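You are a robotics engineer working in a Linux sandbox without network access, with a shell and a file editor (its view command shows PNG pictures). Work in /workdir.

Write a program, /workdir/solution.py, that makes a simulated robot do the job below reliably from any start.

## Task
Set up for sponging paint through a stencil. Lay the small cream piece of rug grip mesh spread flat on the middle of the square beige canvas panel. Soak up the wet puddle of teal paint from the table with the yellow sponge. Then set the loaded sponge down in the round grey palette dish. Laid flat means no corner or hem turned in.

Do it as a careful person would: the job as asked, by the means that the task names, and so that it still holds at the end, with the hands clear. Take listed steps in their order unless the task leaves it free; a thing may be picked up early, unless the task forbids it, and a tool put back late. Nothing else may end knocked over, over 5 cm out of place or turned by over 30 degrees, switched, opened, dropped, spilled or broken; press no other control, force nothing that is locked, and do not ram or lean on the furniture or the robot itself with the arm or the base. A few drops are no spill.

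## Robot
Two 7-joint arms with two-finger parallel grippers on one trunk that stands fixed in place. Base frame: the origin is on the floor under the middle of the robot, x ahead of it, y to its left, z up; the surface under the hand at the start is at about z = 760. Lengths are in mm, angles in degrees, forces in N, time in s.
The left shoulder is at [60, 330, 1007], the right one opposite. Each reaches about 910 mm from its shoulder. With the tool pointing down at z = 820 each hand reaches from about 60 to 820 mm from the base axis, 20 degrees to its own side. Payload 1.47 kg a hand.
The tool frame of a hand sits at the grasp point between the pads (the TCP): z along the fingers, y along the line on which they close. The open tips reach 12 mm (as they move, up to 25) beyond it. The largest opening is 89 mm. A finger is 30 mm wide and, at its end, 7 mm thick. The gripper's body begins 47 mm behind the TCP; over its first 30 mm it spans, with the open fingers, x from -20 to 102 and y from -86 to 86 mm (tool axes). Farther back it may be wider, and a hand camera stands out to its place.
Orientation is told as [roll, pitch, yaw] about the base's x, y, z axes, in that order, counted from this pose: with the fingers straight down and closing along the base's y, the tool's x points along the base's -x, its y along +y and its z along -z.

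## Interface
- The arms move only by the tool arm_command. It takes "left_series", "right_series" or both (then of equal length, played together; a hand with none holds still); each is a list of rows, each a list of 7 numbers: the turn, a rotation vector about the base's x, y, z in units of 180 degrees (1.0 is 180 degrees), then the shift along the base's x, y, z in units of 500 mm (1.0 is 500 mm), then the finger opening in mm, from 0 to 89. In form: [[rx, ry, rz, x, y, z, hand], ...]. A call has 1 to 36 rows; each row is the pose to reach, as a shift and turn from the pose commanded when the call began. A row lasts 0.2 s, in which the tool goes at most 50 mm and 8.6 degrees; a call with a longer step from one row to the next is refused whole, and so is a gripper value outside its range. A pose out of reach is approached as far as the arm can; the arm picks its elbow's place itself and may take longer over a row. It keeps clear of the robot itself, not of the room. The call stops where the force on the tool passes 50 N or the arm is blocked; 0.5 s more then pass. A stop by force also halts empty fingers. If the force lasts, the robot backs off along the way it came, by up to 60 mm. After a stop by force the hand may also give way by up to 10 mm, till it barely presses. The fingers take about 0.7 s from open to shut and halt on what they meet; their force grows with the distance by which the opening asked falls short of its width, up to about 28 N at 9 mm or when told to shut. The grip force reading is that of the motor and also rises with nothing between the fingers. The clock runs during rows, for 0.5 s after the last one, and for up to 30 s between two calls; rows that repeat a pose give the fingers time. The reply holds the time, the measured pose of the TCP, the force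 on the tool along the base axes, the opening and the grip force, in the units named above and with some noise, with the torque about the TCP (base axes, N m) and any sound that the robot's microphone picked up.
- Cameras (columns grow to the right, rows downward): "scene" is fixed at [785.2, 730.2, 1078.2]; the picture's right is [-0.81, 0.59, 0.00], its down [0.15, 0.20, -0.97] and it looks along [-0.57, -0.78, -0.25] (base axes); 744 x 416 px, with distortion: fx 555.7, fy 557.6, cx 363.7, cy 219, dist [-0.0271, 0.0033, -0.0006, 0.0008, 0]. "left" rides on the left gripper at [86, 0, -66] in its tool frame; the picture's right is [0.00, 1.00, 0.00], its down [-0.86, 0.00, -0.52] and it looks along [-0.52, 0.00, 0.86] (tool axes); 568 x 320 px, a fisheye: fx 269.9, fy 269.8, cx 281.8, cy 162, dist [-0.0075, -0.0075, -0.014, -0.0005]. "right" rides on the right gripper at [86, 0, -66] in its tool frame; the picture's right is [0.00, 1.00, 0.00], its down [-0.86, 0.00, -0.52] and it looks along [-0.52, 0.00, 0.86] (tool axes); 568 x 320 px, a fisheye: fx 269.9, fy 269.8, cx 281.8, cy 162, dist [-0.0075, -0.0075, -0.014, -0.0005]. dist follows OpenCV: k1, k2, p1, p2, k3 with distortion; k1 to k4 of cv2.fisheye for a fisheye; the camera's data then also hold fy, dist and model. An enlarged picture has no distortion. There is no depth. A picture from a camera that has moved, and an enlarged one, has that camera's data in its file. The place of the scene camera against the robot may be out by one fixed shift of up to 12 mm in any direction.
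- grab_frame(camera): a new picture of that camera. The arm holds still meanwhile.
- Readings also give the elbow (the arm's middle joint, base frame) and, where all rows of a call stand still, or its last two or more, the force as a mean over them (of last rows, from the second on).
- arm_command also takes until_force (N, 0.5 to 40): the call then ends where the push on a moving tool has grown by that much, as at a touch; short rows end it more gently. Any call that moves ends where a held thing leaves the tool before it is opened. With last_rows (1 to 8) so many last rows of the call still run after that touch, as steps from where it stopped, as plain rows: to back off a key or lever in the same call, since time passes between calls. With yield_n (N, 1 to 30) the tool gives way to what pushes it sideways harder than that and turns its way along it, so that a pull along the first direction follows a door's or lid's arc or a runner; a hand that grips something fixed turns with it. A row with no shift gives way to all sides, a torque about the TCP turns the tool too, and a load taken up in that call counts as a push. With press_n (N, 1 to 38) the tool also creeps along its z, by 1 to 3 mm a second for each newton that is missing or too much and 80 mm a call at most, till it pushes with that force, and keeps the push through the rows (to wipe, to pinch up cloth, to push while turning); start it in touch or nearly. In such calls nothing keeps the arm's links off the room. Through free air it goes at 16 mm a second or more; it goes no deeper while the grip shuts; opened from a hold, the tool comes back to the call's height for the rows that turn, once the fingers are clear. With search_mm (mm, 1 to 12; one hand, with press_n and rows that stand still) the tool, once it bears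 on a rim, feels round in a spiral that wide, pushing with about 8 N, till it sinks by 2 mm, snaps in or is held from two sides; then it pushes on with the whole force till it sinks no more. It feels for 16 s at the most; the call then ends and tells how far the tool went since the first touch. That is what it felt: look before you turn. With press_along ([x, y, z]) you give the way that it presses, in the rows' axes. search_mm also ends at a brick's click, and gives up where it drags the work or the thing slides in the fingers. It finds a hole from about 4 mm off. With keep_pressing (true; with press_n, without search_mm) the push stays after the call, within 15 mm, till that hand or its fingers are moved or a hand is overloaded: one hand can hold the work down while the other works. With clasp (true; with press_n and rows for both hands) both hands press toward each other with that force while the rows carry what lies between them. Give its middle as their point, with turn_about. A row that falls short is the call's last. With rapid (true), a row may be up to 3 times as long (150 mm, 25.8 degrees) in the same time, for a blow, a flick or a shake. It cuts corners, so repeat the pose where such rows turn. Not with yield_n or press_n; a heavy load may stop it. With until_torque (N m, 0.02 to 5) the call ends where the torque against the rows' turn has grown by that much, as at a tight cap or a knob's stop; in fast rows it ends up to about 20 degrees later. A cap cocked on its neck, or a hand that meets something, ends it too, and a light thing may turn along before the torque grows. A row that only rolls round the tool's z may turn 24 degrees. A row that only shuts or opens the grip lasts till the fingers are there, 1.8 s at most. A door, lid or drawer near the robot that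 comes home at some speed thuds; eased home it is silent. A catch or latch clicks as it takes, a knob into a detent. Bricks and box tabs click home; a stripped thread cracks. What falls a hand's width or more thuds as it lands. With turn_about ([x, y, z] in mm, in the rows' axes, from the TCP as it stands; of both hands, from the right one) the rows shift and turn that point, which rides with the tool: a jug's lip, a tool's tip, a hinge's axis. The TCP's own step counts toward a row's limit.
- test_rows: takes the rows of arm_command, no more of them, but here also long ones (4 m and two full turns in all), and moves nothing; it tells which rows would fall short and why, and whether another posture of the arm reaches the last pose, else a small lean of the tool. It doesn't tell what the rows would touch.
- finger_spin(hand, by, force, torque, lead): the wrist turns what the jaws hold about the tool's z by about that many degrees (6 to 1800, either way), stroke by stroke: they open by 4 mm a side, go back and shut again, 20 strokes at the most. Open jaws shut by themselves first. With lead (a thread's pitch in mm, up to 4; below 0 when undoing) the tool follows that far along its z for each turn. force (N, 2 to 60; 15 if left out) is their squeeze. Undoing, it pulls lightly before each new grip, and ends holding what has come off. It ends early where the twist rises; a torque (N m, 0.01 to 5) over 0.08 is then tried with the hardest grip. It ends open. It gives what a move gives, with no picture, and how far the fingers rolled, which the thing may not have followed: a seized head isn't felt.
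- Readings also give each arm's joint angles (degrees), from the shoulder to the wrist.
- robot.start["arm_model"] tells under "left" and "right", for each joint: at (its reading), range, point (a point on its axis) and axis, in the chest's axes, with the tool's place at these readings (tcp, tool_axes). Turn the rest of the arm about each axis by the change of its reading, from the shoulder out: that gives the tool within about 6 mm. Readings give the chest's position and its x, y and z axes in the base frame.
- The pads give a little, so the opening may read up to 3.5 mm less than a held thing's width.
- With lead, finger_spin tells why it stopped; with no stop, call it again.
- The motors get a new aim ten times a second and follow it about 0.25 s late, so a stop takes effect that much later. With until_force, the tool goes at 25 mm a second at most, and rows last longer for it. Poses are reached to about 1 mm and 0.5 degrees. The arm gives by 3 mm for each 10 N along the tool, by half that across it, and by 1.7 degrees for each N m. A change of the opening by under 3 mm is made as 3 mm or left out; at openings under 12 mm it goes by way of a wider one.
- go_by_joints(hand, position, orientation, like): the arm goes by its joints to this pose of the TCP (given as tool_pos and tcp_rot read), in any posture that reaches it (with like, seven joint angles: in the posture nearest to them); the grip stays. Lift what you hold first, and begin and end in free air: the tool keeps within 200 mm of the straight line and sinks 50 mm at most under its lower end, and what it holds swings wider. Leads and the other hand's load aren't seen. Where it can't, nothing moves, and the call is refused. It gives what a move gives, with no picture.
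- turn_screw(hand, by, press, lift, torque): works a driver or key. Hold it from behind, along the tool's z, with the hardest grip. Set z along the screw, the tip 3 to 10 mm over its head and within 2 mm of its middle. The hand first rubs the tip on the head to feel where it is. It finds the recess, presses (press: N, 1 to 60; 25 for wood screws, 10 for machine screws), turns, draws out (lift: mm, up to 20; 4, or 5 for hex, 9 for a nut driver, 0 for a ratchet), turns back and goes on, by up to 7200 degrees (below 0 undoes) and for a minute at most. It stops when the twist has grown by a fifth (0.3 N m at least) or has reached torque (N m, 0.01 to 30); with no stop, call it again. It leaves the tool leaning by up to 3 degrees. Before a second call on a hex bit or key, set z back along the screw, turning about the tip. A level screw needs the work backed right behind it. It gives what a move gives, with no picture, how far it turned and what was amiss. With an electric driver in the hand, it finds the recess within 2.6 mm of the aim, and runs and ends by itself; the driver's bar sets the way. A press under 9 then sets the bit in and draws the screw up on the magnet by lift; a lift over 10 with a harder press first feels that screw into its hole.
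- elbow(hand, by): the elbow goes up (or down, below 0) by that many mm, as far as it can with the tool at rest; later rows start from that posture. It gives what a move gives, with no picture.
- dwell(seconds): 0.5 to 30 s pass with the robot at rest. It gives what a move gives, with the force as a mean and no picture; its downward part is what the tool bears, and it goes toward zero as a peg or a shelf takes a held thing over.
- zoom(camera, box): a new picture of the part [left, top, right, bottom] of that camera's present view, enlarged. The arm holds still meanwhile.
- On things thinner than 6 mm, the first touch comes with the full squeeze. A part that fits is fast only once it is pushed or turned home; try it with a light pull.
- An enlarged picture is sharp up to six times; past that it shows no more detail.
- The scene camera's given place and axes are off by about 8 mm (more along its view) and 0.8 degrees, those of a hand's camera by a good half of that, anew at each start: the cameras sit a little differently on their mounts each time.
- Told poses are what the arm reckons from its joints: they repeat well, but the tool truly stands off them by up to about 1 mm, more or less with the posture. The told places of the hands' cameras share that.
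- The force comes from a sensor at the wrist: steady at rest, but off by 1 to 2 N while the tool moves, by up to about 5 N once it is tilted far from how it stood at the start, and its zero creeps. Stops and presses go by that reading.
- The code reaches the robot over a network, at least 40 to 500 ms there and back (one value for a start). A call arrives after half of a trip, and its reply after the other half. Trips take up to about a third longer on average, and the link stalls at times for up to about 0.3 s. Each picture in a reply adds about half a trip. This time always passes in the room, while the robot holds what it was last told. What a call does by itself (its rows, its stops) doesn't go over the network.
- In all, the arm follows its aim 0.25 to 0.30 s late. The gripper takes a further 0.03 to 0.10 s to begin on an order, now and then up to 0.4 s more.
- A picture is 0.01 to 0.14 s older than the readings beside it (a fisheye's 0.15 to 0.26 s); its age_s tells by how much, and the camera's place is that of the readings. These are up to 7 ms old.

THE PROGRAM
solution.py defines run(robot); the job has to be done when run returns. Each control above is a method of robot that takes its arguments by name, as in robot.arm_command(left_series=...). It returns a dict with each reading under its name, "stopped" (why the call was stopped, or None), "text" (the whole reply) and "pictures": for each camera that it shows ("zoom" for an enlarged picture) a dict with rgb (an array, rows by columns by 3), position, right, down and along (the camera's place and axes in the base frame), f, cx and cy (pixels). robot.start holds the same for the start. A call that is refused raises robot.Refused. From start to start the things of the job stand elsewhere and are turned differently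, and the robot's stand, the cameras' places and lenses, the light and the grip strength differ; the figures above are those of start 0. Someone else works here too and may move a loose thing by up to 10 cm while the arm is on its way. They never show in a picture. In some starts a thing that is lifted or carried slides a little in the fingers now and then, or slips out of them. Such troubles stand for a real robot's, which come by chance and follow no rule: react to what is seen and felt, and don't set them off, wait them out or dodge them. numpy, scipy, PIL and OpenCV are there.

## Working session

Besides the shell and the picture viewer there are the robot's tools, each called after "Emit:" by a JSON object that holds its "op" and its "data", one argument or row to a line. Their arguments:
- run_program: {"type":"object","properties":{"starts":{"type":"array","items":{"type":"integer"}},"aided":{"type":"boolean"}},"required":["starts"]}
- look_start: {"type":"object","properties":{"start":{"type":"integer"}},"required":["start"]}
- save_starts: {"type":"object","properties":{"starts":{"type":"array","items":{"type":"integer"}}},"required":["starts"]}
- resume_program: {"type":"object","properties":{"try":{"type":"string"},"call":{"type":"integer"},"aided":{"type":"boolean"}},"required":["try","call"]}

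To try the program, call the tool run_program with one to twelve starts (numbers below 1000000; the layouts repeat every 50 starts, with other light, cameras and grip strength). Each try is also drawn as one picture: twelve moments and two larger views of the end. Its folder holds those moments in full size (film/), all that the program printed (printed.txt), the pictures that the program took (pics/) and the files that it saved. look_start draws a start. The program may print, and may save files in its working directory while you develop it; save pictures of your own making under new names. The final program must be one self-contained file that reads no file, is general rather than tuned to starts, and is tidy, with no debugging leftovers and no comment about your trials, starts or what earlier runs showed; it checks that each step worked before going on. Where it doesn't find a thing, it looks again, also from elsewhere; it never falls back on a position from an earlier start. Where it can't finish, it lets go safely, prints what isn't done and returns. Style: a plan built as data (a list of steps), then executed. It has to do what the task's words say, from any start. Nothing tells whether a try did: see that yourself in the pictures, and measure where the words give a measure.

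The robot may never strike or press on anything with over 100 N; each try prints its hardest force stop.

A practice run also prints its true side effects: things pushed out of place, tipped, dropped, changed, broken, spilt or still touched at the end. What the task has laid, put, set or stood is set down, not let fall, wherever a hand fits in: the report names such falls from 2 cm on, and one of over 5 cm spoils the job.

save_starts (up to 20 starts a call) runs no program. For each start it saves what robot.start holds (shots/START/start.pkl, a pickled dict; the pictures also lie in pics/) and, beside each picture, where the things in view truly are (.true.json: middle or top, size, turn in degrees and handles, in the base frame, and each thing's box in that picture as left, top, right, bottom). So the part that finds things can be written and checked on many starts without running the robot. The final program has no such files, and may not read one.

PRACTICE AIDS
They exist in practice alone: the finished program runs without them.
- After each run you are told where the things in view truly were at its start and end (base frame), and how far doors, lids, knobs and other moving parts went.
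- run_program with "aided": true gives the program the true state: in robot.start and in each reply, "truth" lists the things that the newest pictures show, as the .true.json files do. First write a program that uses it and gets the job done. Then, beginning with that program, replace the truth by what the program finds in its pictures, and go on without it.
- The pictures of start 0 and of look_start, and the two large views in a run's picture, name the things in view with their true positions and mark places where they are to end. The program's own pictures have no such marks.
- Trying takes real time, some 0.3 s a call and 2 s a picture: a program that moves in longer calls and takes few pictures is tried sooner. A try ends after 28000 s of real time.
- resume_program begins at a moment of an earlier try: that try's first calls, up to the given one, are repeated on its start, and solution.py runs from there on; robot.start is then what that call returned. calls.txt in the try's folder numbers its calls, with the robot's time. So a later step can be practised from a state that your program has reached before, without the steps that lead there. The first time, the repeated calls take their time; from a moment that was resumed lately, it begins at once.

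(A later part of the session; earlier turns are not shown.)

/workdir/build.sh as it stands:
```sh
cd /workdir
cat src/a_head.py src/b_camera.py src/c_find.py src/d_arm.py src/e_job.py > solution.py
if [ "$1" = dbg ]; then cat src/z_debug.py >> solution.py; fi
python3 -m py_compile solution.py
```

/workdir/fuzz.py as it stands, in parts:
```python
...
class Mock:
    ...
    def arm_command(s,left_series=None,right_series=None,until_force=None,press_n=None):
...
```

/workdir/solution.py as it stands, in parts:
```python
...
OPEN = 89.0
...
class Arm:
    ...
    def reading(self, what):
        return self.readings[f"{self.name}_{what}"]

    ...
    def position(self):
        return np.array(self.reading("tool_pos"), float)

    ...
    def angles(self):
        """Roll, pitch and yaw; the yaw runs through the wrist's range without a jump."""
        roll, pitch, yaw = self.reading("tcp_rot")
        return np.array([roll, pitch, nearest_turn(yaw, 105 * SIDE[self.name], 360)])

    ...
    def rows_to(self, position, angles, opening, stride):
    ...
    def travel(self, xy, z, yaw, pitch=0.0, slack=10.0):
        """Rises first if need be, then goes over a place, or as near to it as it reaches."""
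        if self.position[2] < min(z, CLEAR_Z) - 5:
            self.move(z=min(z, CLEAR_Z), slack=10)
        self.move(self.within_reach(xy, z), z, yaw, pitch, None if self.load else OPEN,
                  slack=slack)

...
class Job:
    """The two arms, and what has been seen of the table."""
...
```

Emit:
{"op": "run_program", "data": {
  "starts": [5002,5107,5213,5318,5424,5529,5633,5738,5841,5945,6010,6126],
  "aided": false
}}

```text
start 5002: the program ran to its end; ended at 212 s after 99 calls; force stops 0; side effects: none; picture: runs/031_start5002/film.png
truly, at the start (base frame, mm): rug grip mesh middle [395.0, 170.0, 761.0], its own corners [[372.0, 203.0, 761.0], [361.0, 148.0, 761.0], [422.0, 136.0, 761.0], [433.0, 191.0, 761.0]], 100% lying open; canvas face top [375.0, -310.0, 764.0], turned -90.0 degrees; sponge middle [401.0, -111.0, 774.0]; palette top [342.0, 307.0, 764.0], turned -63.0 degrees; canvas panel middle [375.0, -310.0, 762.0], turned -90.0 degrees; brayer roller middle [550.0, -315.0, 775.0], turned to 0.3 degrees (shut 0.0, open 360.0); palette middle [342.0, 307.0, 769.0], turned -63.0 degrees; brayer middle [545.0, -381.0, 771.0], turned 86.0 degrees; gear stamp middle [665.0, -305.0, 773.0], turned -86.0 degrees; journal page middle [699.0, 68.0, 761.0], its own corners [[570.0, 159.0, 761.0], [581.0, -23.0, 761.0], [823.0, -13.0, 761.0], [820.0, 169.0, 761.0]], 100% lying open; craft mat middle [703.0, 60.0, 760.0], its own corners [[500.0, 312.0, 760.0], [500.0, -192.0, 760.0], [906.0, -192.0, 760.0], [906.0, 312.0, 760.0]], 100% lying open; clock stamp middle [660.0, -380.0, 773.0], turned -97.0 degrees; teal paint flip lid middle [822.0, -96.0, 855.0], turned to -0.0 degrees (shut 0.0, open 160.0); bottle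 cap middle [823.0, -95.0, 846.0], turned -23.0 degrees; white paint flip lid middle [831.0, -63.0, 855.0], turned to -0.0 degrees (shut 0.0, open 160.0); bottle cap middle [831.0, -62.0, 846.0], turned -13.0 degrees
truly, at the end (base frame, mm): rug grip mesh middle [374.0, -310.0, 765.0], its own corners [[404.0, -283.0, 765.0], [349.0, -279.0, 765.0], [344.0, -341.0, 765.0], [400.0, -345.0, 765.0]], 100% lying open; canvas face top [375.0, -310.0, 764.0], turned -90.0 degrees; sponge middle [342.0, 305.0, 778.0]; palette top [342.0, 307.0, 764.0], turned -63.0 degrees; palette middle [342.0, 307.0, 769.0], turned -63.0 degrees; canvas panel middle [375.0, -310.0, 762.0], turned -90.0 degrees; brayer middle [545.0, -381.0, 771.0], turned 86.0 degrees; narrow brush middle [609.0, 601.0, 766.0], turned 3.0 degrees; flat brush middle [614.0, 556.0, 766.0], turned -4.0 degrees; brayer roller middle [550.0, -315.0, 775.0], turned to 0.3 degrees (shut 0.0, open 360.0)
truly, parts that move: brayer roller turns from 0 (shut) to 360 (open) degrees: 0.3 at the start, 0.3 to 0.3 on the way, 0.3 at the end; teal paint flip lid turns from 0 (shut) to 160 (open) degrees: -0 at the start, -0 to -0 on the way, -0 at the end; white paint flip lid turns from 0 (shut) to 160 (open) degrees: -0 at the start, -0 to -0 on the way, -0 at the end; sepia ink pad lid turns from 0 (shut) to 170 (open) degrees: -0 at the start, -0 to -0 on the way, -0 at the end
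done: find the things
done: pick up the mesh
done: lay the mesh flat on the middle of the canvas
done: pick up the sponge
done: soak up the puddle
done: set the sponge down in the dish
done: see that the mesh has stayed in place
done: clear the hands

start 5107: the program ran to its end; ended at 146 s after 97 calls; force stops 0; side effects: none; picture: runs/031_start5107/film.png
truly, at the start (base frame, mm): rug grip mesh middle [445.0, 170.0, 761.0], its own corners [[422.0, 203.0, 761.0], [411.0, 148.0, 761.0], [472.0, 136.0, 761.0], [483.0, 191.0, 761.0]], 100% lying open; canvas face top [425.0, -310.0, 764.0], turned -90.0 degrees; sponge middle [429.0, -166.0, 774.0]; palette top [399.0, 506.0, 764.0], turned -162.0 degrees; canvas panel middle [425.0, -310.0, 762.0], turned -90.0 degrees; palette middle [399.0, 506.0, 769.0], turned -162.0 degrees; brayer roller middle [600.0, -315.0, 775.0], turned to 0.3 degrees (shut 0.0, open 360.0)
truly, at the end (base frame, mm): rug grip mesh middle [429.0, -310.0, 765.0], its own corners [[457.0, -281.0, 765.0], [401.0, -282.0, 765.0], [402.0, -344.0, 765.0], [458.0, -343.0, 765.0]], 100% lying open; canvas face top [425.0, -310.0, 764.0], turned -90.0 degrees; sponge middle [401.0, 503.0, 778.0]; palette top [399.0, 506.0, 764.0], turned -162.0 degrees; palette middle [399.0, 506.0, 769.0], turned -162.0 degrees; canvas panel middle [425.0, -310.0, 762.0], turned -90.0 degrees; brayer middle [595.0, -381.0, 771.0], turned 86.0 degrees
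truly, parts that move: brayer roller turns from 0 (shut) to 360 (open) degrees: 0.3 at the start, 0.3 to 0.3 on the way, 0.3 at the end; white paint flip lid turns from 0 (shut) to 160 (open) degrees: -0 at the start, -0 to -0 on the way, -0 at the end; teal paint flip lid turns from 0 (shut) to 160 (open) degrees: -0 at the start, -0 to -0 on the way, -0 at the end; sepia ink pad lid turns from 0 (shut) to 170 (open) degrees: -0 at the start, -0 to -0 on the way, -0 at the end
done: find the things
done: pick up the mesh
done: lay the mesh flat on the middle of the canvas
done: pick up the sponge
done: soak up the puddle
done: set the sponge down in the dish
done: see that the mesh has stayed in place
done: clear the hands

start 5213: the program ran to its end; ended at 161 s after 96 calls; force stops 0; side effects: none; picture: runs/031_start5213/film.png
truly, at the start (base frame, mm): rug grip mesh middle [445.0, 120.0, 761.0], its own corners [[422.0, 153.0, 761.0], [411.0, 98.0, 761.0], [472.0, 86.0, 761.0], [483.0, 141.0, 761.0]], 100% lying open; canvas face top [425.0, -360.0, 764.0], turned -90.0 degrees; sponge middle [495.0, -171.0, 774.0]; palette top [442.0, 502.0, 764.0], turned -156.0 degrees; brayer roller middle [600.0, -365.0, 775.0], turned to 0.3 degrees (shut 0.0, open 360.0); canvas panel middle [425.0, -360.0, 762.0], turned -90.0 degrees; gear stamp middle [715.0, -355.0, 773.0], turned -86.0 degrees; brayer middle [595.0, -431.0, 771.0], turned 86.0 degrees; clock stamp middle [710.0, -430.0, 773.0], turned -97.0 degrees; teal paint flip lid middle [872.0, -146.0, 855.0], turned to -0.0 degrees (shut 0.0, open 160.0); bottle cap middle [873.0, -145.0, 846.0], turned -23.0 degrees; white paint flip lid middle [881.0, -113.0, 855.0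], turned to -0.0 degrees (shut 0.0, open 160.0); sepia ink pad lid middle [824.0, -385.0, 776.0], turned to -0.0 degrees (shut 0.0, open 170.0); bottle cap middle [881.0, -112.0, 846.0], turned -13.0 degrees; sepia ink pad middle [827.0, -385.0, 767.0], turned -90.0 degrees; paint bottle middle [873.0, -145.0, 805.0], turned -23.0 degrees
truly, at the end (base frame, mm): rug grip mesh middle [425.0, -359.0, 765.0], its own corners [[452.0, -330.0, 765.0], [397.0, -331.0, 765.0], [398.0, -393.0, 765.0], [454.0, -392.0, 765.0]], 100% lying open; canvas face top [425.0, -360.0, 764.0], turned -90.0 degrees; sponge middle [443.0, 500.0, 778.0]; palette top [442.0, 502.0, 764.0], turned -156.0 degrees; palette middle [442.0, 502.0, 769.0], turned -156.0 degrees; canvas panel middle [425.0, -360.0, 762.0], turned -90.0 degrees; brayer middle [595.0, -431.0, 771.0], turned 86.0 degrees; brayer roller middle [600.0, -365.0, 775.0], turned to 0.3 degrees (shut 0.0, open 360.0)
truly, parts that move: brayer roller turns from 0 (shut) to 360 (open) degrees: 0.3 at the start, 0.3 to 0.3 on the way, 0.3 at the end; teal paint flip lid turns from 0 (shut) to 160 (open) degrees: -0 at the start, -0 to -0 on the way, -0 at the end; white paint flip lid turns from 0 (shut) to 160 (open) degrees: -0 at the start, -0 to -0 on the way, -0 at the end; sepia ink pad lid turns from 0 (shut) to 170 (open) degrees: -0 at the start, -0 to -0 on the way, -0 at the end
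done: find the things
done: pick up the mesh
done: lay the mesh flat on the middle of the canvas
done: pick up the sponge
done: soak up the puddle
done: set the sponge down in the dish
done: see that the mesh has stayed in place
done: clear the hands

start 5318: the program ran to its end; ended at 177 s after 97 calls; force stops 0; side effects: none; picture: runs/031_start5318/film.png
truly, at the start (base frame, mm): rug grip mesh middle [445.0, 170.0, 761.0], its own corners [[422.0, 203.0, 761.0], [411.0, 148.0, 761.0], [472.0, 136.0, 761.0], [483.0, 191.0, 761.0]], 100% lying open; canvas face top [425.0, -310.0, 764.0], turned -90.0 degrees; sponge middle [449.0, -167.0, 774.0]; palette top [442.0, 375.0, 764.0], turned -14.0 degrees; canvas panel middle [425.0, -310.0, 762.0], turned -90.0 degrees; palette middle [442.0, 375.0, 769.0], turned -14.0 degrees; brayer roller middle [600.0, -315.0, 775.0], turned to 0.3 degrees (shut 0.0, open 360.0); brayer middle [595.0, -381.0, 771.0], turned 86.0 degrees; gear stamp middle [715.0, -305.0, 773.0], turned -86.0 degrees; journal page middle [749.0, 68.0, 761.0], its own corners [[620.0, 159.0, 761.0], [631.0, -23.0, 761.0], [873.0, -13.0, 761.0], [870.0, 169.0, 761.0]], 100% lying open; craft mat middle [753.0, 60.0, 760.0], its own corners [[550.0, 312.0, 760.0], [550.0, -192.0, 760.0], [956.0, -192.0, 760.0], [956.0, 312.0, 760.0]], 100% lying open; clock stamp middle [710.0, -380.0, 773.0], turned -97.0 degrees
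truly, at the end (base frame, mm): rug grip mesh middle [425.0, -308.0, 765.0], its own corners [[454.0, -280.0, 765.0], [398.0, -279.0, 765.0], [397.0, -341.0, 765.0], [453.0, -342.0, 765.0]], 100% lying open; canvas face top [425.0, -310.0, 764.0], turned -90.0 degrees; sponge middle [443.0, 374.0, 778.0]; palette top [442.0, 375.0, 764.0], turned -14.0 degrees; palette middle [442.0, 375.0, 769.0], turned -14.0 degrees; canvas panel middle [425.0, -310.0, 762.0], turned -90.0 degrees; brayer middle [595.0, -381.0, 771.0], turned 86.0 degrees
truly, parts that move: brayer roller turns from 0 (shut) to 360 (open) degrees: 0.3 at the start, 0.3 to 0.3 on the way, 0.3 at the end; white paint flip lid turns from 0 (shut) to 160 (open) degrees: -0 at the start, -0 to -0 on the way, -0 at the end; teal paint flip lid turns from 0 (shut) to 160 (open) degrees: -0 at the start, -0 to -0 on the way, -0 at the end; sepia ink pad lid turns from 0 (shut) to 170 (open) degrees: -0 at the start, -0 to -0 on the way, -0 at the end
done: find the things
done: pick up the mesh
done: lay the mesh flat on the middle of the canvas
done: pick up the sponge
done: soak up the puddle
done: set the sponge down in the dish
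done: see that the mesh has stayed in place
done: clear the hands

start 5424: the program ran to its end; ended at 165 s after 97 calls; force stops 0; side effects: none; picture: runs/031_start5424/film.png
truly, at the start (base frame, mm): rug grip mesh middle [495.0, 170.0, 761.0], its own corners [[472.0, 203.0, 761.0], [461.0, 148.0, 761.0], [522.0, 136.0, 761.0], [533.0, 191.0, 761.0]], 100% lying open; canvas face top [475.0, -310.0, 764.0], turned -90.0 degrees; sponge middle [503.0, -137.0, 774.0]; palette top [522.0, 496.0, 764.0], turned 93.0 degrees; canvas panel middle [475.0, -310.0, 762.0], turned -90.0 degrees; palette middle [522.0, 496.0, 769.0], turned 93.0 degrees; brayer roller middle [650.0, -315.0, 775.0], turned to 0.3 degrees (shut 0.0, open 360.0); brayer middle [645.0, -381.0, 771.0], turned 86.0 degrees; journal page middle [799.0, 68.0, 761.0], its own corners [[670.0, 159.0, 761.0], [681.0, -23.0, 761.0], [923.0, -13.0, 761.0], [920.0, 169.0, 761.0]], 100% lying open
truly, at the end (base frame, mm): rug grip mesh middle [477.0, -312.0, 765.0], its own corners [[502.0, -281.0, 765.0], [447.0, -286.0, 765.0], [453.0, -348.0, 765.0], [508.0, -343.0, 765.0]], 100% lying open; canvas face top [475.0, -310.0, 764.0], turned -90.0 degrees; sponge middle [520.0, 492.0, 778.0]; palette top [522.0, 496.0, 764.0], turned 93.0 degrees; palette middle [522.0, 496.0, 769.0], turned 93.0 degrees; canvas panel middle [475.0, -310.0, 762.0], turned -90.0 degrees
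truly, parts that move: brayer roller turns from 0 (shut) to 360 (open) degrees: 0.3 at the start, 0.3 to 0.3 on the way, 0.3 at the end; white paint flip lid turns from 0 (shut) to 160 (open) degrees: -0 at the start, -0 to -0 on the way, -0 at the end; teal paint flip lid turns from 0 (shut) to 160 (open) degrees: -0 at the start, -0 to -0 on the way, -0 at the end; sepia ink pad lid turns from 0 (shut) to 170 (open) degrees: -0 at the start, -0 to -0 on the way, -0 at the end
done: find the things
done: pick up the mesh
done: lay the mesh flat on the middle of the canvas
done: pick up the sponge
done: soak up the puddle
done: set the sponge down in the dish
done: see that the mesh has stayed in place
done: clear the hands

start 5529: the program ran to its end; ended at 149 s after 100 calls; force stops 0; side effects: none; picture: runs/031_start5529/film.png
truly, at the start (base frame, mm): rug grip mesh middle [495.0, 170.0, 761.0], its own corners [[472.0, 203.0, 761.0], [461.0, 148.0, 761.0], [522.0, 136.0, 761.0], [533.0, 191.0, 761.0]], 100% lying open; canvas face top [475.0, -310.0, 764.0], turned -90.0 degrees; sponge middle [514.0, -100.0, 774.0]; palette top [409.0, 314.0, 764.0], turned -140.0 degrees; canvas panel middle [475.0, -310.0, 762.0], turned -90.0 degrees; palette middle [409.0, 314.0, 769.0], turned -140.0 degrees; brayer roller middle [650.0, -315.0, 775.0], turned to 0.3 degrees (shut 0.0, open 360.0); brayer middle [645.0, -381.0, 771.0], turned 86.0 degrees; gear stamp middle [765.0, -305.0, 773.0], turned -86.0 degrees
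truly, at the end (base frame, mm): rug grip mesh middle [476.0, -309.0, 765.0], its own corners [[506.0, -282.0, 765.0], [451.0, -279.0, 765.0], [446.0, -341.0, 765.0], [502.0, -345.0, 765.0]], 100% lying open; canvas face top [475.0, -310.0, 764.0], turned -90.0 degrees; sponge middle [408.0, 313.0, 778.0]; palette top [409.0, 314.0, 764.0], turned -140.0 degrees; palette middle [409.0, 314.0, 769.0], turned -140.0 degrees; canvas panel middle [475.0, -310.0, 762.0], turned -90.0 degrees
truly, parts that move: brayer roller turns from 0 (shut) to 360 (open) degrees: 0.3 at the start, 0.3 to 0.3 on the way, 0.3 at the end; white paint flip lid turns from 0 (shut) to 160 (open) degrees: -0 at the start, -0 to -0 on the way, -0 at the end; teal paint flip lid turns from 0 (shut) to 160 (open) degrees: -0 at the start, -0 to -0 on the way, -0 at the end; sepia ink pad lid turns from 0 (shut) to 170 (open) degrees: -0 at the start, -0 to -0 on the way, -0 at the end
done: find the things
done: pick up the mesh
done: lay the mesh flat on the middle of the canvas
done: pick up the sponge
done: soak up the puddle
done: set the sponge down in the dish
done: see that the mesh has stayed in place
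done: clear the hands

start 5633: the program ran to its end; ended at 173 s after 97 calls; force stops 0; side effects: none; picture: runs/031_start5633/film.png
truly, at the start (base frame, mm): rug grip mesh middle [495.0, 170.0, 761.0], its own corners [[472.0, 203.0, 761.0], [461.0, 148.0, 761.0], [522.0, 136.0, 761.0], [533.0, 191.0, 761.0]], 100% lying open; canvas face top [475.0, -310.0, 764.0], turned -90.0 degrees; sponge middle [467.0, -190.0, 774.0]; palette top [491.0, 375.0, 764.0], turned 115.0 degrees; canvas panel middle [475.0, -310.0, 762.0], turned -90.0 degrees; palette middle [491.0, 375.0, 769.0], turned 115.0 degrees; brayer roller middle [650.0, -315.0, 775.0], turned to 0.3 degrees (shut 0.0, open 360.0); brayer middle [645.0, -381.0, 771.0], turned 86.0 degrees; gear stamp middle [765.0, -305.0, 773.0], turned -86.0 degrees; journal page middle [799.0, 68.0, 761.0], its own corners [[670.0, 159.0, 761.0], [681.0, -23.0, 761.0], [923.0, -13.0, 761.0], [920.0, 169.0, 761.0]], 100% lying open
truly, at the end (base frame, mm): rug grip mesh middle [474.0, -307.0, 765.0], its own corners [[504.0, -281.0, 765.0], [448.0, -276.0, 765.0], [443.0, -338.0, 765.0], [499.0, -343.0, 765.0]], 100% lying open; canvas face top [475.0, -310.0, 764.0], turned -90.0 degrees; sponge middle [494.0, 374.0, 778.0]; palette top [491.0, 375.0, 764.0], turned 115.0 degrees; palette middle [491.0, 375.0, 769.0], turned 115.0 degrees; canvas panel middle [475.0, -310.0, 762.0], turned -90.0 degrees
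truly, parts that move: brayer roller turns from 0 (shut) to 360 (open) degrees: 0.3 at the start, 0.3 to 0.3 on the way, 0.3 at the end; white paint flip lid turns from 0 (shut) to 160 (open) degrees: -0 at the start, -0 to -0 on the way, -0 at the end; teal paint flip lid turns from 0 (shut) to 160 (open) degrees: -0 at the start, -0 to -0 on the way, -0 at the end; sepia ink pad lid turns from 0 (shut) to 170 (open) degrees: -0 at the start, -0 to -0 on the way, -0 at the end
done: find the things
done: pick up the mesh
done: lay the mesh flat on the middle of the canvas
done: pick up the sponge
done: soak up the puddle
done: set the sponge down in the dish
done: see that the mesh has stayed in place
done: clear the hands

start 5738: the program ran to its end; ended at 147 s after 96 calls; force stops 0; side effects: none; picture: runs/031_start5738/film.png
truly, at the start (base frame, mm): rug grip mesh middle [445.0, 170.0, 761.0], its own corners [[422.0, 203.0, 761.0], [411.0, 148.0, 761.0], [472.0, 136.0, 761.0], [483.0, 191.0, 761.0]], 100% lying open; canvas face top [425.0, -310.0, 764.0], turned -90.0 degrees; sponge middle [326.0, -148.0, 774.0]; palette top [393.0, 350.0, 764.0], turned 67.0 degrees; palette middle [393.0, 350.0, 769.0], turned 67.0 degrees; canvas panel middle [425.0, -310.0, 762.0], turned -90.0 degrees; brayer roller middle [600.0, -315.0, 775.0], turned to 0.3 degrees (shut 0.0, open 360.0); journal page middle [749.0, 68.0, 761.0], its own corners [[620.0, 159.0, 761.0], [631.0, -23.0, 761.0], [873.0, -13.0, 761.0], [870.0, 169.0, 761.0]], 100% lying open; craft mat middle [753.0, 60.0, 760.0], its own corners [[550.0, 312.0, 760.0], [550.0, -192.0, 760.0], [956.0, -192.0, 760.0], [956.0, 312.0, 760.0]], 100% lying open; brayer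 middle [595.0, -381.0, 771.0], turned 86.0 degrees
truly, at the end (base frame, mm): rug grip mesh middle [426.0, -312.0, 765.0], its own corners [[454.0, -283.0, 765.0], [398.0, -283.0, 765.0], [397.0, -345.0, 765.0], [453.0, -346.0, 765.0]], 100% lying open; canvas face top [425.0, -310.0, 764.0], turned -90.0 degrees; sponge middle [393.0, 350.0, 778.0]; palette top [393.0, 350.0, 764.0], turned 67.0 degrees; palette middle [393.0, 350.0, 769.0], turned 67.0 degrees; canvas panel middle [425.0, -310.0, 762.0], turned -90.0 degrees; brayer middle [595.0, -381.0, 771.0], turned 86.0 degrees
truly, parts that move: brayer roller turns from 0 (shut) to 360 (open) degrees: 0.3 at the start, 0.3 to 0.3 on the way, 0.3 at the end; white paint flip lid turns from 0 (shut) to 160 (open) degrees: -0 at the start, -0 to -0 on the way, -0 at the end; teal paint flip lid turns from 0 (shut) to 160 (open) degrees: -0 at the start, -0 to -0 on the way, -0 at the end; sepia ink pad lid turns from 0 (shut) to 170 (open) degrees: -0 at the start, -0 to -0 on the way, -0 at the end
done: find the things
done: pick up the mesh
done: lay the mesh flat on the middle of the canvas
done: pick up the sponge
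done: soak up the puddle
done: set the sponge down in the dish
done: see that the mesh has stayed in place
done: clear the hands

start 5841: the program ran to its end; ended at 167 s after 97 calls; force stops 0; side effects: none; picture: runs/031_start5841/film.png
truly, at the start (base frame, mm): rug grip mesh middle [395.0, 220.0, 761.0], its own corners [[372.0, 253.0, 761.0], [361.0, 198.0, 761.0], [422.0, 186.0, 761.0], [434.0, 241.0, 761.0]], 100% lying open; canvas face top [375.0, -260.0, 764.0], turned -90.0 degrees; sponge middle [255.0, -252.0, 774.0]; palette top [284.0, 357.0, 764.0], turned 10.0 degrees; canvas panel middle [375.0, -260.0, 762.0], turned -90.0 degrees; brayer roller middle [550.0, -265.0, 775.0], turned to 0.3 degrees (shut 0.0, open 360.0); brayer middle [545.0, -331.0, 771.0], turned 86.0 degrees; palette middle [284.0, 357.0, 769.0], turned 10.0 degrees; journal page middle [699.0, 118.0, 761.0], its own corners [[570.0, 209.0, 761.0], [581.0, 27.0, 761.0], [823.0, 37.0, 761.0], [820.0, 219.0, 761.0]], 100% lying open; craft mat middle [703.0, 110.0, 760.0], its own corners [[500.0, 362.0, 760.0], [500.0, -142.0, 760.0], [906.0, -142.0, 760.0], [906.0, 362.0, 760.0]], 100% lying open; gear stamp middle [665.0, -255.0, 773.0], turned -86.0 degrees; clock stamp middle [660.0, -330.0, 773.0], turned -97.0 degrees; sepia ink pad lid middle [774.0, -285.0, 776.0], turned to -0.0 degrees (shut 0.0, open 170.0); white paint flip lid middle [831.0, -13.0, 855.0], turned to -0.0 degrees (shut 0.0, open 160.0)
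truly, at the end (base frame, mm): rug grip mesh middle [381.0, -260.0, 765.0], its own corners [[408.0, -231.0, 765.0], [353.0, -232.0, 765.0], [354.0, -294.0, 765.0], [409.0, -293.0, 765.0]], 100% lying open; canvas face top [375.0, -260.0, 764.0], turned -90.0 degrees; sponge middle [284.0, 355.0, 778.0]; palette top [284.0, 357.0, 764.0], turned 10.0 degrees; palette middle [284.0, 357.0, 769.0], turned 10.0 degrees; brayer middle [545.0, -331.0, 771.0], turned 86.0 degrees; canvas panel middle [375.0, -260.0, 762.0], turned -90.0 degrees; flat brush middle [614.0, 606.0, 766.0], turned -4.0 degrees; narrow brush middle [609.0, 651.0, 766.0], turned 3.0 degrees; heat tool middle [646.0, -675.0, 788.0], turned -90.0 degrees
truly, parts that move: brayer roller turns from 0 (shut) to 360 (open) degrees: 0.3 at the start, 0.3 to 0.3 on the way, 0.3 at the end; sepia ink pad lid turns from 0 (shut) to 170 (open) degrees: -0 at the start, -0 to -0 on the way, -0 at the end; white paint flip lid turns from 0 (shut) to 160 (open) degrees: -0 at the start, -0 to -0 on the way, -0 at the end; teal paint flip lid turns from 0 (shut) to 160 (open) degrees: -0 at the start, -0 to -0 on the way, -0 at the end
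done: find the things
done: pick up the mesh
done: lay the mesh flat on the middle of the canvas
done: pick up the sponge
done: soak up the puddle
done: set the sponge down in the dish
done: see that the mesh has stayed in place
done: clear the hands

start 5945: the program ran to its end; ended at 34 s after 24 calls; force stops 0; side effects: none; picture: runs/031_start5945/film.png
truly, at the start (base frame, mm): rug grip mesh middle [445.0, 220.0, 761.0], its own corners [[422.0, 253.0, 761.0], [411.0, 198.0, 761.0], [472.0, 186.0, 761.0], [484.0, 241.0, 761.0]], 100% lying open; canvas face top [425.0, -260.0, 764.0], turned -90.0 degrees; sponge middle [382.0, -55.0, 774.0]; palette top [357.0, 591.0, 764.0], turned 48.0 degrees; canvas panel middle [425.0, -260.0, 762.0], turned -90.0 degrees; brayer roller middle [600.0, -265.0, 775.0], turned to 0.3 degrees (shut 0.0, open 360.0); palette middle [357.0, 591.0, 769.0], turned 48.0 degrees; brayer middle [595.0, -331.0, 771.0], turned 86.0 degrees; gear stamp middle [715.0, -255.0, 773.0], turned -86.0 degrees; craft mat middle [753.0, 110.0, 760.0], its own corners [[550.0, 362.0, 760.0], [550.0, -142.0, 760.0], [956.0, -142.0, 760.0], [956.0, 362.0, 760.0]], 100% lying open; journal page middle [749.0, 118.0, 761.0], its own corners [[620.0, 209.0, 761.0], [631.0, 27.0, 761.0], [873.0, 37.0, 761.0], [870.0, 219.0, 761.0]], 100% lying open
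truly, at the end (base frame, mm): rug grip mesh middle [445.0, 220.0, 761.0], its own corners [[422.0, 253.0, 761.0], [411.0, 198.0, 761.0], [472.0, 186.0, 761.0], [484.0, 241.0, 761.0]], 100% lying open; canvas face top [425.0, -260.0, 764.0], turned -90.0 degrees; sponge middle [382.0, -55.0, 774.0]; palette top [357.0, 591.0, 764.0], turned 48.0 degrees; palette middle [357.0, 591.0, 769.0], turned 48.0 degrees; canvas panel middle [425.0, -260.0, 762.0], turned -90.0 degrees; brayer middle [595.0, -331.0, 771.0], turned 86.0 degrees
truly, parts that move: brayer roller turns from 0 (shut) to 360 (open) degrees: 0.3 at the start, 0.3 to 0.3 on the way, 0.3 at the end
done: find the things
setback: pick up the mesh: the right arm cannot reach [442. 217. 910.]
setback: pick up the mesh: the right arm cannot reach [442. 217. 910.]
setback: pick up the mesh: the right arm cannot reach [442. 217. 910.]
setback: pick up the mesh: the right arm cannot reach [442. 217. 910.]
setback: pick up the mesh: the right arm cannot reach [442. 217. 910.]
setback: pick up the mesh: the right arm cannot reach [442. 217. 910.]
not done or not confirmed: pick up the mesh; lay the mesh flat on the middle of the canvas; pick up the sponge; soak up the puddle; set the sponge down in the dish; see that the mesh has stayed in place; clear the hands

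start 6010: the program ran to its end; ended at 183 s after 94 calls; force stops 0; side effects: none; picture: runs/031_start6010/film.png
truly, at the start (base frame, mm): rug grip mesh middle [395.0, 170.0, 761.0], its own corners [[372.0, 203.0, 761.0], [361.0, 148.0, 761.0], [422.0, 136.0, 761.0], [433.0, 191.0, 761.0]], 100% lying open; canvas face top [375.0, -310.0, 764.0], turned -90.0 degrees; sponge middle [442.0, -163.0, 774.0]; palette top [310.0, 399.0, 764.0], turned 135.0 degrees; brayer roller middle [550.0, -315.0, 775.0], turned to 0.3 degrees (shut 0.0, open 360.0); brayer middle [545.0, -381.0, 771.0], turned 86.0 degrees; gear stamp middle [665.0, -305.0, 773.0], turned -86.0 degrees; clock stamp middle [660.0, -380.0, 773.0], turned -97.0 degrees; canvas panel middle [375.0, -310.0, 762.0], turned -90.0 degrees; sepia ink pad lid middle [774.0, -335.0, 776.0], turned to -0.0 degrees (shut 0.0, open 170.0); sepia ink pad middle [777.0, -335.0, 767.0], turned -90.0 degrees; palette middle [310.0, 399.0, 769.0], turned 135.0 degrees; plywood tag middle [795.0, -465.0, 761.0], turned -93.0 degrees; teal paint flip lid middle [822.0, -96.0, 855.0], turned to -0.0 degrees (shut 0.0, open 160.0); bottle cap middle [823.0, -95.0, 846.0], turned -23.0 degrees; journal page middle [699.0, 69.0, 761.0], its own corners [[570.0, 159.0, 761.0], [581.0, -23.0, 761.0], [823.0, -13.0, 761.0], [820.0, 169.0, 761.0]], 100% lying open
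truly, at the end (base frame, mm): rug grip mesh middle [374.0, -305.0, 765.0], its own corners [[403.0, -277.0, 765.0], [347.0, -275.0, 765.0], [345.0, -337.0, 765.0], [401.0, -340.0, 765.0]], 100% lying open; canvas face top [375.0, -310.0, 764.0], turned -90.0 degrees; sponge middle [308.0, 398.0, 778.0]; palette top [310.0, 399.0, 764.0], turned 135.0 degrees; palette middle [310.0, 399.0, 769.0], turned 135.0 degrees; canvas panel middle [375.0, -310.0, 762.0], turned -90.0 degrees; brayer middle [545.0, -381.0, 771.0], turned 86.0 degrees; narrow brush middle [609.0, 601.0, 766.0], turned 3.0 degrees; flat brush middle [614.0, 556.0, 766.0], turned -4.0 degrees; brayer roller middle [550.0, -315.0, 775.0], turned to 0.3 degrees (shut 0.0, open 360.0)
truly, parts that move: brayer roller turns from 0 (shut) to 360 (open) degrees: 0.3 at the start, 0.3 to 0.3 on the way, 0.3 at the end; sepia ink pad lid turns from 0 (shut) to 170 (open) degrees: -0 at the start, -0 to -0 on the way, -0 at the end; teal paint flip lid turns from 0 (shut) to 160 (open) degrees: -0 at the start, -0 to -0 on the way, -0 at the end
done: find the things
done: pick up the mesh
done: lay the mesh flat on the middle of the canvas
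done: pick up the sponge
done: soak up the puddle
done: set the sponge down in the dish
done: see that the mesh has stayed in place
done: clear the hands

start 6126: the program ran to its end; ended at 176 s after 96 calls; force stops 0; side effects: none; picture: runs/031_start6126/film.png
truly, at the start (base frame, mm): rug grip mesh middle [445.0, 120.0, 761.0], its own corners [[422.0, 153.0, 761.0], [411.0, 98.0, 761.0], [472.0, 86.0, 761.0], [483.0, 141.0, 761.0]], 100% lying open; canvas face top [425.0, -360.0, 764.0], turned -90.0 degrees; sponge middle [422.0, -168.0, 774.0]; palette top [420.0, 387.0, 764.0], turned -134.0 degrees; canvas panel middle [425.0, -360.0, 762.0], turned -90.0 degrees; brayer roller middle [600.0, -365.0, 775.0], turned to 0.3 degrees (shut 0.0, open 360.0); brayer middle [595.0, -431.0, 771.0], turned 86.0 degrees; gear stamp middle [715.0, -355.0, 773.0], turned -86.0 degrees; palette middle [420.0, 387.0, 769.0], turned -134.0 degrees; clock stamp middle [710.0, -430.0, 773.0], turned -97.0 degrees
truly, at the end (base frame, mm): rug grip mesh middle [424.0, -358.0, 765.0], its own corners [[455.0, -333.0, 765.0], [400.0, -326.0, 765.0], [392.0, -387.0, 765.0], [447.0, -395.0, 765.0]], 100% lying open; canvas face top [425.0, -360.0, 764.0], turned -90.0 degrees; sponge middle [420.0, 384.0, 778.0]; palette top [420.0, 387.0, 764.0], turned -134.0 degrees; palette middle [420.0, 387.0, 769.0], turned -134.0 degrees; canvas panel middle [425.0, -360.0, 762.0], turned -90.0 degrees; brayer middle [595.0, -431.0, 771.0], turned 86.0 degrees; brayer roller middle [600.0, -365.0, 775.0], turned to 0.3 degrees (shut 0.0, open 360.0)
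truly, parts that move: brayer roller turns from 0 (shut) to 360 (open) degrees: 0.3 at the start, 0.3 to 0.3 on the way, 0.3 at the end; white paint flip lid turns from 0 (shut) to 160 (open) degrees: -0 at the start, -0 to -0 on the way, -0 at the end; teal paint flip lid turns from 0 (shut) to 160 (open) degrees: -0 at the start, -0 to -0 on the way, -0 at the end; sepia ink pad lid turns from 0 (shut) to 170 (open) degrees: -0 at the start, -0 to -0 on the way, -0 at the end
done: find the things
done: pick up the mesh
done: lay the mesh flat on the middle of the canvas
done: pick up the sponge
done: soak up the puddle
done: set the sponge down in the dish
done: see that the mesh has stayed in place
done: clear the hands
```

```bash
cd /workdir; cut -c1-260 runs/031_start5945/calls.txt | head -14; echo; cut -c1-200 runs/020_start45/calls.txt | head -10; ls runs/031_start5945 runs/031_start5945/pics | tr '\n' ' '
```

```text
1 2.5 s arm_command
2 2.6 s grab_frame
3 4.0 s arm_command
4 4.2 s grab_frame
5 9.5 s arm_command
6 13.5 s arm_command
7 14.3 s arm_command
8 15.2 s arm_command
9 16.1 s arm_command
10 17.0 s arm_command
11 17.9 s arm_command
12 18.7 s arm_command
13 19.6 s arm_command
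14 20.5 s arm_command

1 1.9 s arm_command
2 2.1 s grab_frame
3 3.5 s arm_command
4 3.9 s grab_frame
5 9.0 s arm_command
6 12.3 s arm_command
7 12.5 s grab_frame
8 14.5 s arm_command
9 14.8 s grab_frame
10 16.7 s arm_command
runs/031_start5945: calls.txt film film.png pics printed.txt solution.py  runs/031_start5945/pics: 000_left.json 000_left.png 000_right.json 000_right.png 000_scene.json 000_scene.png 002_right.json 002_right.png 004_left.json 004_left.png 
```

View /workdir/runs/031_start5945/film.png

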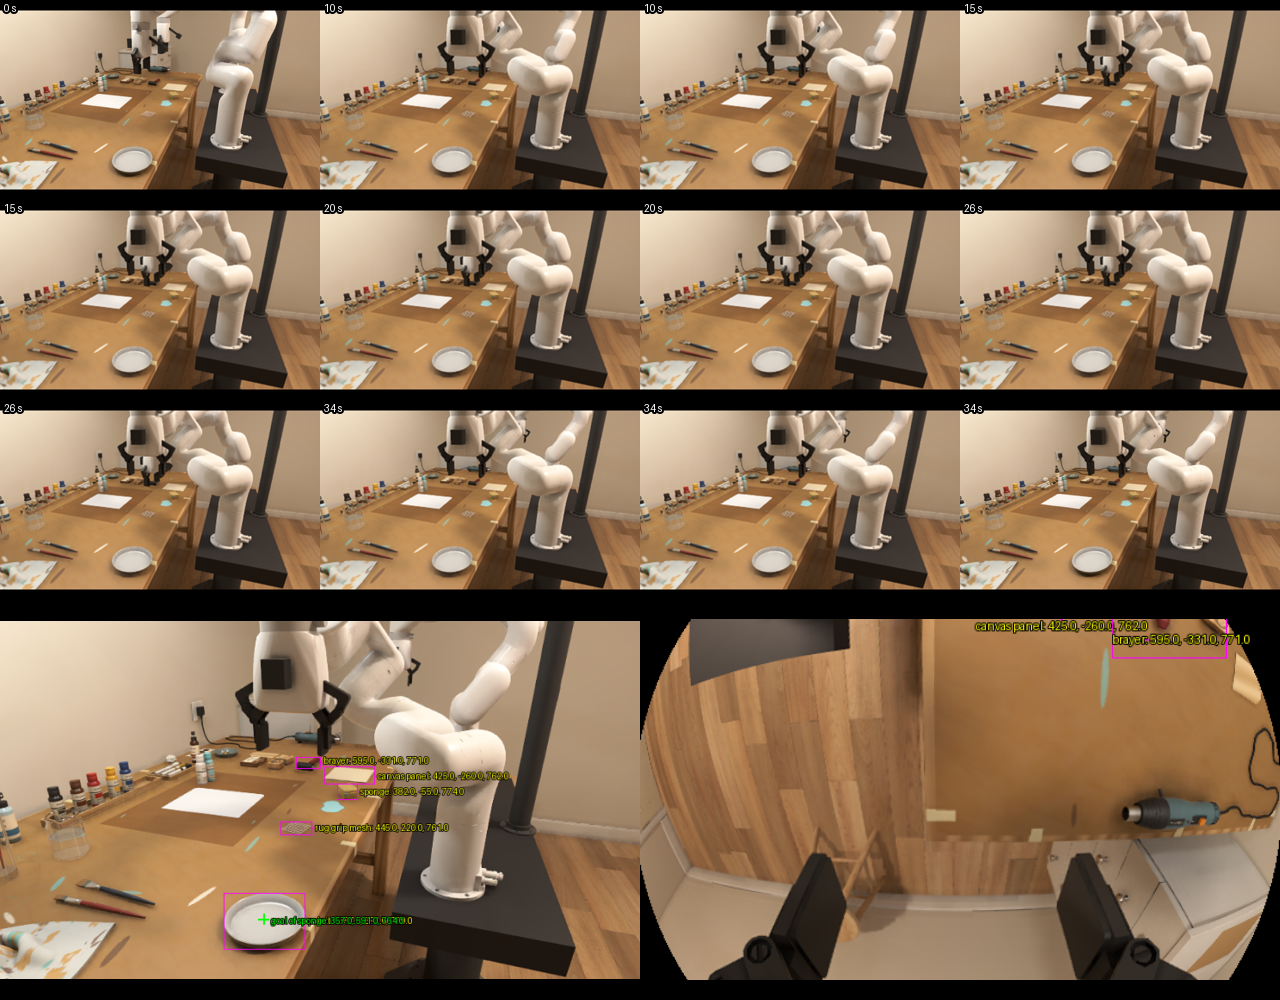

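```bash
cd /workdir && sh build.sh && cat >> solution.py <<'E'


def run(robot):
    job = Job(robot); R, L = job.arms["right"], job.arms["left"]
    def state(t):
        print(t, *[f"{a.name} {a.position.round()} {a.angles.round()} elbow {np.round(a.reading('elbow'))} j {np.round(a.reading('joint angles'))}" for a in (R, L)], sep="\n   ")
    state("stuck")
    print({n: [j["range"] for j in robot.start["arm_model"][n]["joints"]] for n in ("left",)} if "arm_model" in robot.start and isinstance(robot.start["arm_model"]["left"], dict) and "joints" in robot.start["arm_model"]["left"] else str(robot.start.get("arm_model"))[:500])
    rows = [[float(v) for v in r] for r in R.rows_to(np.array([442., 217, 910]), np.array([0, 0, R.yaw]), OPEN, 42)]
    print(robot.test_rows(right_series=rows)["text"][:600])
    print(robot.arm_command(right_series=rows)["text"][:300])
    r = robot.elbow(hand="left", by=200); L.readings.update(r); print(r["text"][:200]); state("elbow up")
    try:
        R.travel(np.array([442., 217]), 910, R.yaw); state("reached")
    except Trouble as e: print(e)
E
```

```text
(no output)
```

Emit:
{"op": "resume_program", "data": {
  "try": "031_start5945",
  "call": 7,
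  "aided": true
}}

```text
start 5945: the program ran to its end; ended at 18 s after 4 calls; force stops 0; side effects: none; picture: runs/032_start5945/film.png
truly, at the start (base frame, mm): rug grip mesh middle [445.0, 220.0, 761.0], its own corners [[422.0, 253.0, 761.0], [411.0, 198.0, 761.0], [472.0, 186.0, 761.0], [484.0, 241.0, 761.0]], 100% lying open; canvas face top [425.0, -260.0, 764.0], turned -90.0 degrees; sponge middle [382.0, -55.0, 774.0]; palette top [357.0, 591.0, 764.0], turned 48.0 degrees; canvas panel middle [425.0, -260.0, 762.0], turned -90.0 degrees; brayer roller middle [600.0, -265.0, 775.0], turned to 0.3 degrees (shut 0.0, open 360.0); palette middle [357.0, 591.0, 769.0], turned 48.0 degrees; brayer middle [595.0, -331.0, 771.0], turned 86.0 degrees; gear stamp middle [715.0, -255.0, 773.0], turned -86.0 degrees; craft mat middle [753.0, 110.0, 760.0], its own corners [[550.0, 362.0, 760.0], [550.0, -142.0, 760.0], [956.0, -142.0, 760.0], [956.0, 362.0, 760.0]], 100% lying open; journal page middle [749.0, 118.0, 761.0], its own corners [[620.0, 209.0, 761.0], [631.0, 27.0, 761.0], [873.0, 37.0, 761.0], [870.0, 219.0, 761.0]], 100% lying open
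truly, at the end (base frame, mm): rug grip mesh middle [445.0, 220.0, 761.0], its own corners [[422.0, 253.0, 761.0], [411.0, 198.0, 761.0], [472.0, 186.0, 761.0], [484.0, 241.0, 761.0]], 100% lying open; canvas face top [425.0, -260.0, 764.0], turned -90.0 degrees; sponge middle [382.0, -55.0, 774.0]; palette top [357.0, 591.0, 764.0], turned 48.0 degrees; palette middle [357.0, 591.0, 769.0], turned 48.0 degrees; journal page middle [749.0, 118.0, 761.0], its own corners [[620.0, 209.0, 761.0], [631.0, 27.0, 761.0], [873.0, 37.0, 761.0], [870.0, 219.0, 761.0]], 100% lying open; craft mat middle [753.0, 110.0, 760.0], its own corners [[550.0, 362.0, 760.0], [550.0, -142.0, 760.0], [956.0, -142.0, 760.0], [956.0, 362.0, 760.0]], 100% lying open
truly, parts that move: brayer roller turns from 0 (shut) to 360 (open) degrees: 0.3 at the start, 0.3 to 0.3 on the way, 0.3 at the end
stuck
   right [436. 181. 924.] [ -0.   0. -10.] elbow [ 205. -173. 1214.] j [  44.   36.   14.   75.   -8.   70. -112.]
   left [ 320.  540. 1060.] [ 0.  0. 89.] elbow [ 297.  180. 1106.] j [-140.  -78.   46.  122.   52.  118.  173.]
{'left': {'at': [-51.72, -31.54, 43.15, 128.9, 21.61, 76.15, 161.58], 'range': [[-175.0, 175.0], [-116.0, 118.0], [-175.0, 175.0], [-3.0, 181.0], [-175.0, 175.0], [-95.0, 178.0], [-175.0, 175.0]], 'point': [[60.0, 330.0, 0.0], [60.0, 330.0, 0.0], [-34.9, 209.7, 249.7], [13.5, 213.1, 269.8], [354.3, 296.9, 258.1], [354.3, 296.9, 258.1], [426.5, 321.1, 161.2]], 'axis': [[0.0, 0.0, -1.0], [-0.785, 0.6194, 0.0], [0.324, 0.4106, -0.8523], [-0.2117, 0.9095, 0.3577], [-0.9211, -0.3081, 0.2382], [-0.317
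right hand would fall short: row 1 (row 1: the arm would meet the other arm; short by 39.0 mm and 1.0 degrees; no clear posture reaches the last pose from here; it does with the tool turned by [12.0, 9.0, 0.0] degrees about the base axes)
time_s: 15.3
left_tool_pos: [319.9, 540.4, 1060.1]
left_tcp_rot: [0.2, 0.2, 88.9]
left_ft_force: [0.2, -0.1, 0.0]
left_ft_torque: [0.01, 0.02, 0.01]
left_finger_gap: 88.8
left_grasp_force: 0.0
left_joint angles: [-139.9, -77.6, 46.0, 121.5, 52.3, 118.0, 172.8]
left_elbow: [296.8, 179.9, 1106.0]
righ
time_s: 16.4
left_tool_pos: [319.9, 540.4, 1060.1]
left_tcp_rot: [0.2, 0.2, 88.9]
left_ft_force: [0.2, -0.1, 0.1]
left_ft_torque: [0.0, 0.03, 0.01]
left_finger_gap: 88.8
left_grasp_force: 0.0
left_joi
elbow up
   right [436. 180. 925.] [ -0.   0. -10.] elbow [ 204. -174. 1216.] j [  44.   36.   14.   75.   -8.   70. -112.]
   left [ 320.  540. 1060.] [ 0.  0. 89.] elbow [ 285.  171. 1120.] j [-137.  -74.   47.  122.   51.  115.  175.]
reached
   right [441. 218. 909.] [  0.   0. -10.] elbow [ 255. -166. 1161.] j [  32.   51.   43.   62.  -33.   78. -100.]
   left [ 320.  540. 1060.] [ 0.  0. 89.] elbow [ 285.  171. 1120.] j [-137.  -75.   47.  122.   51.  115.  175.]
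```

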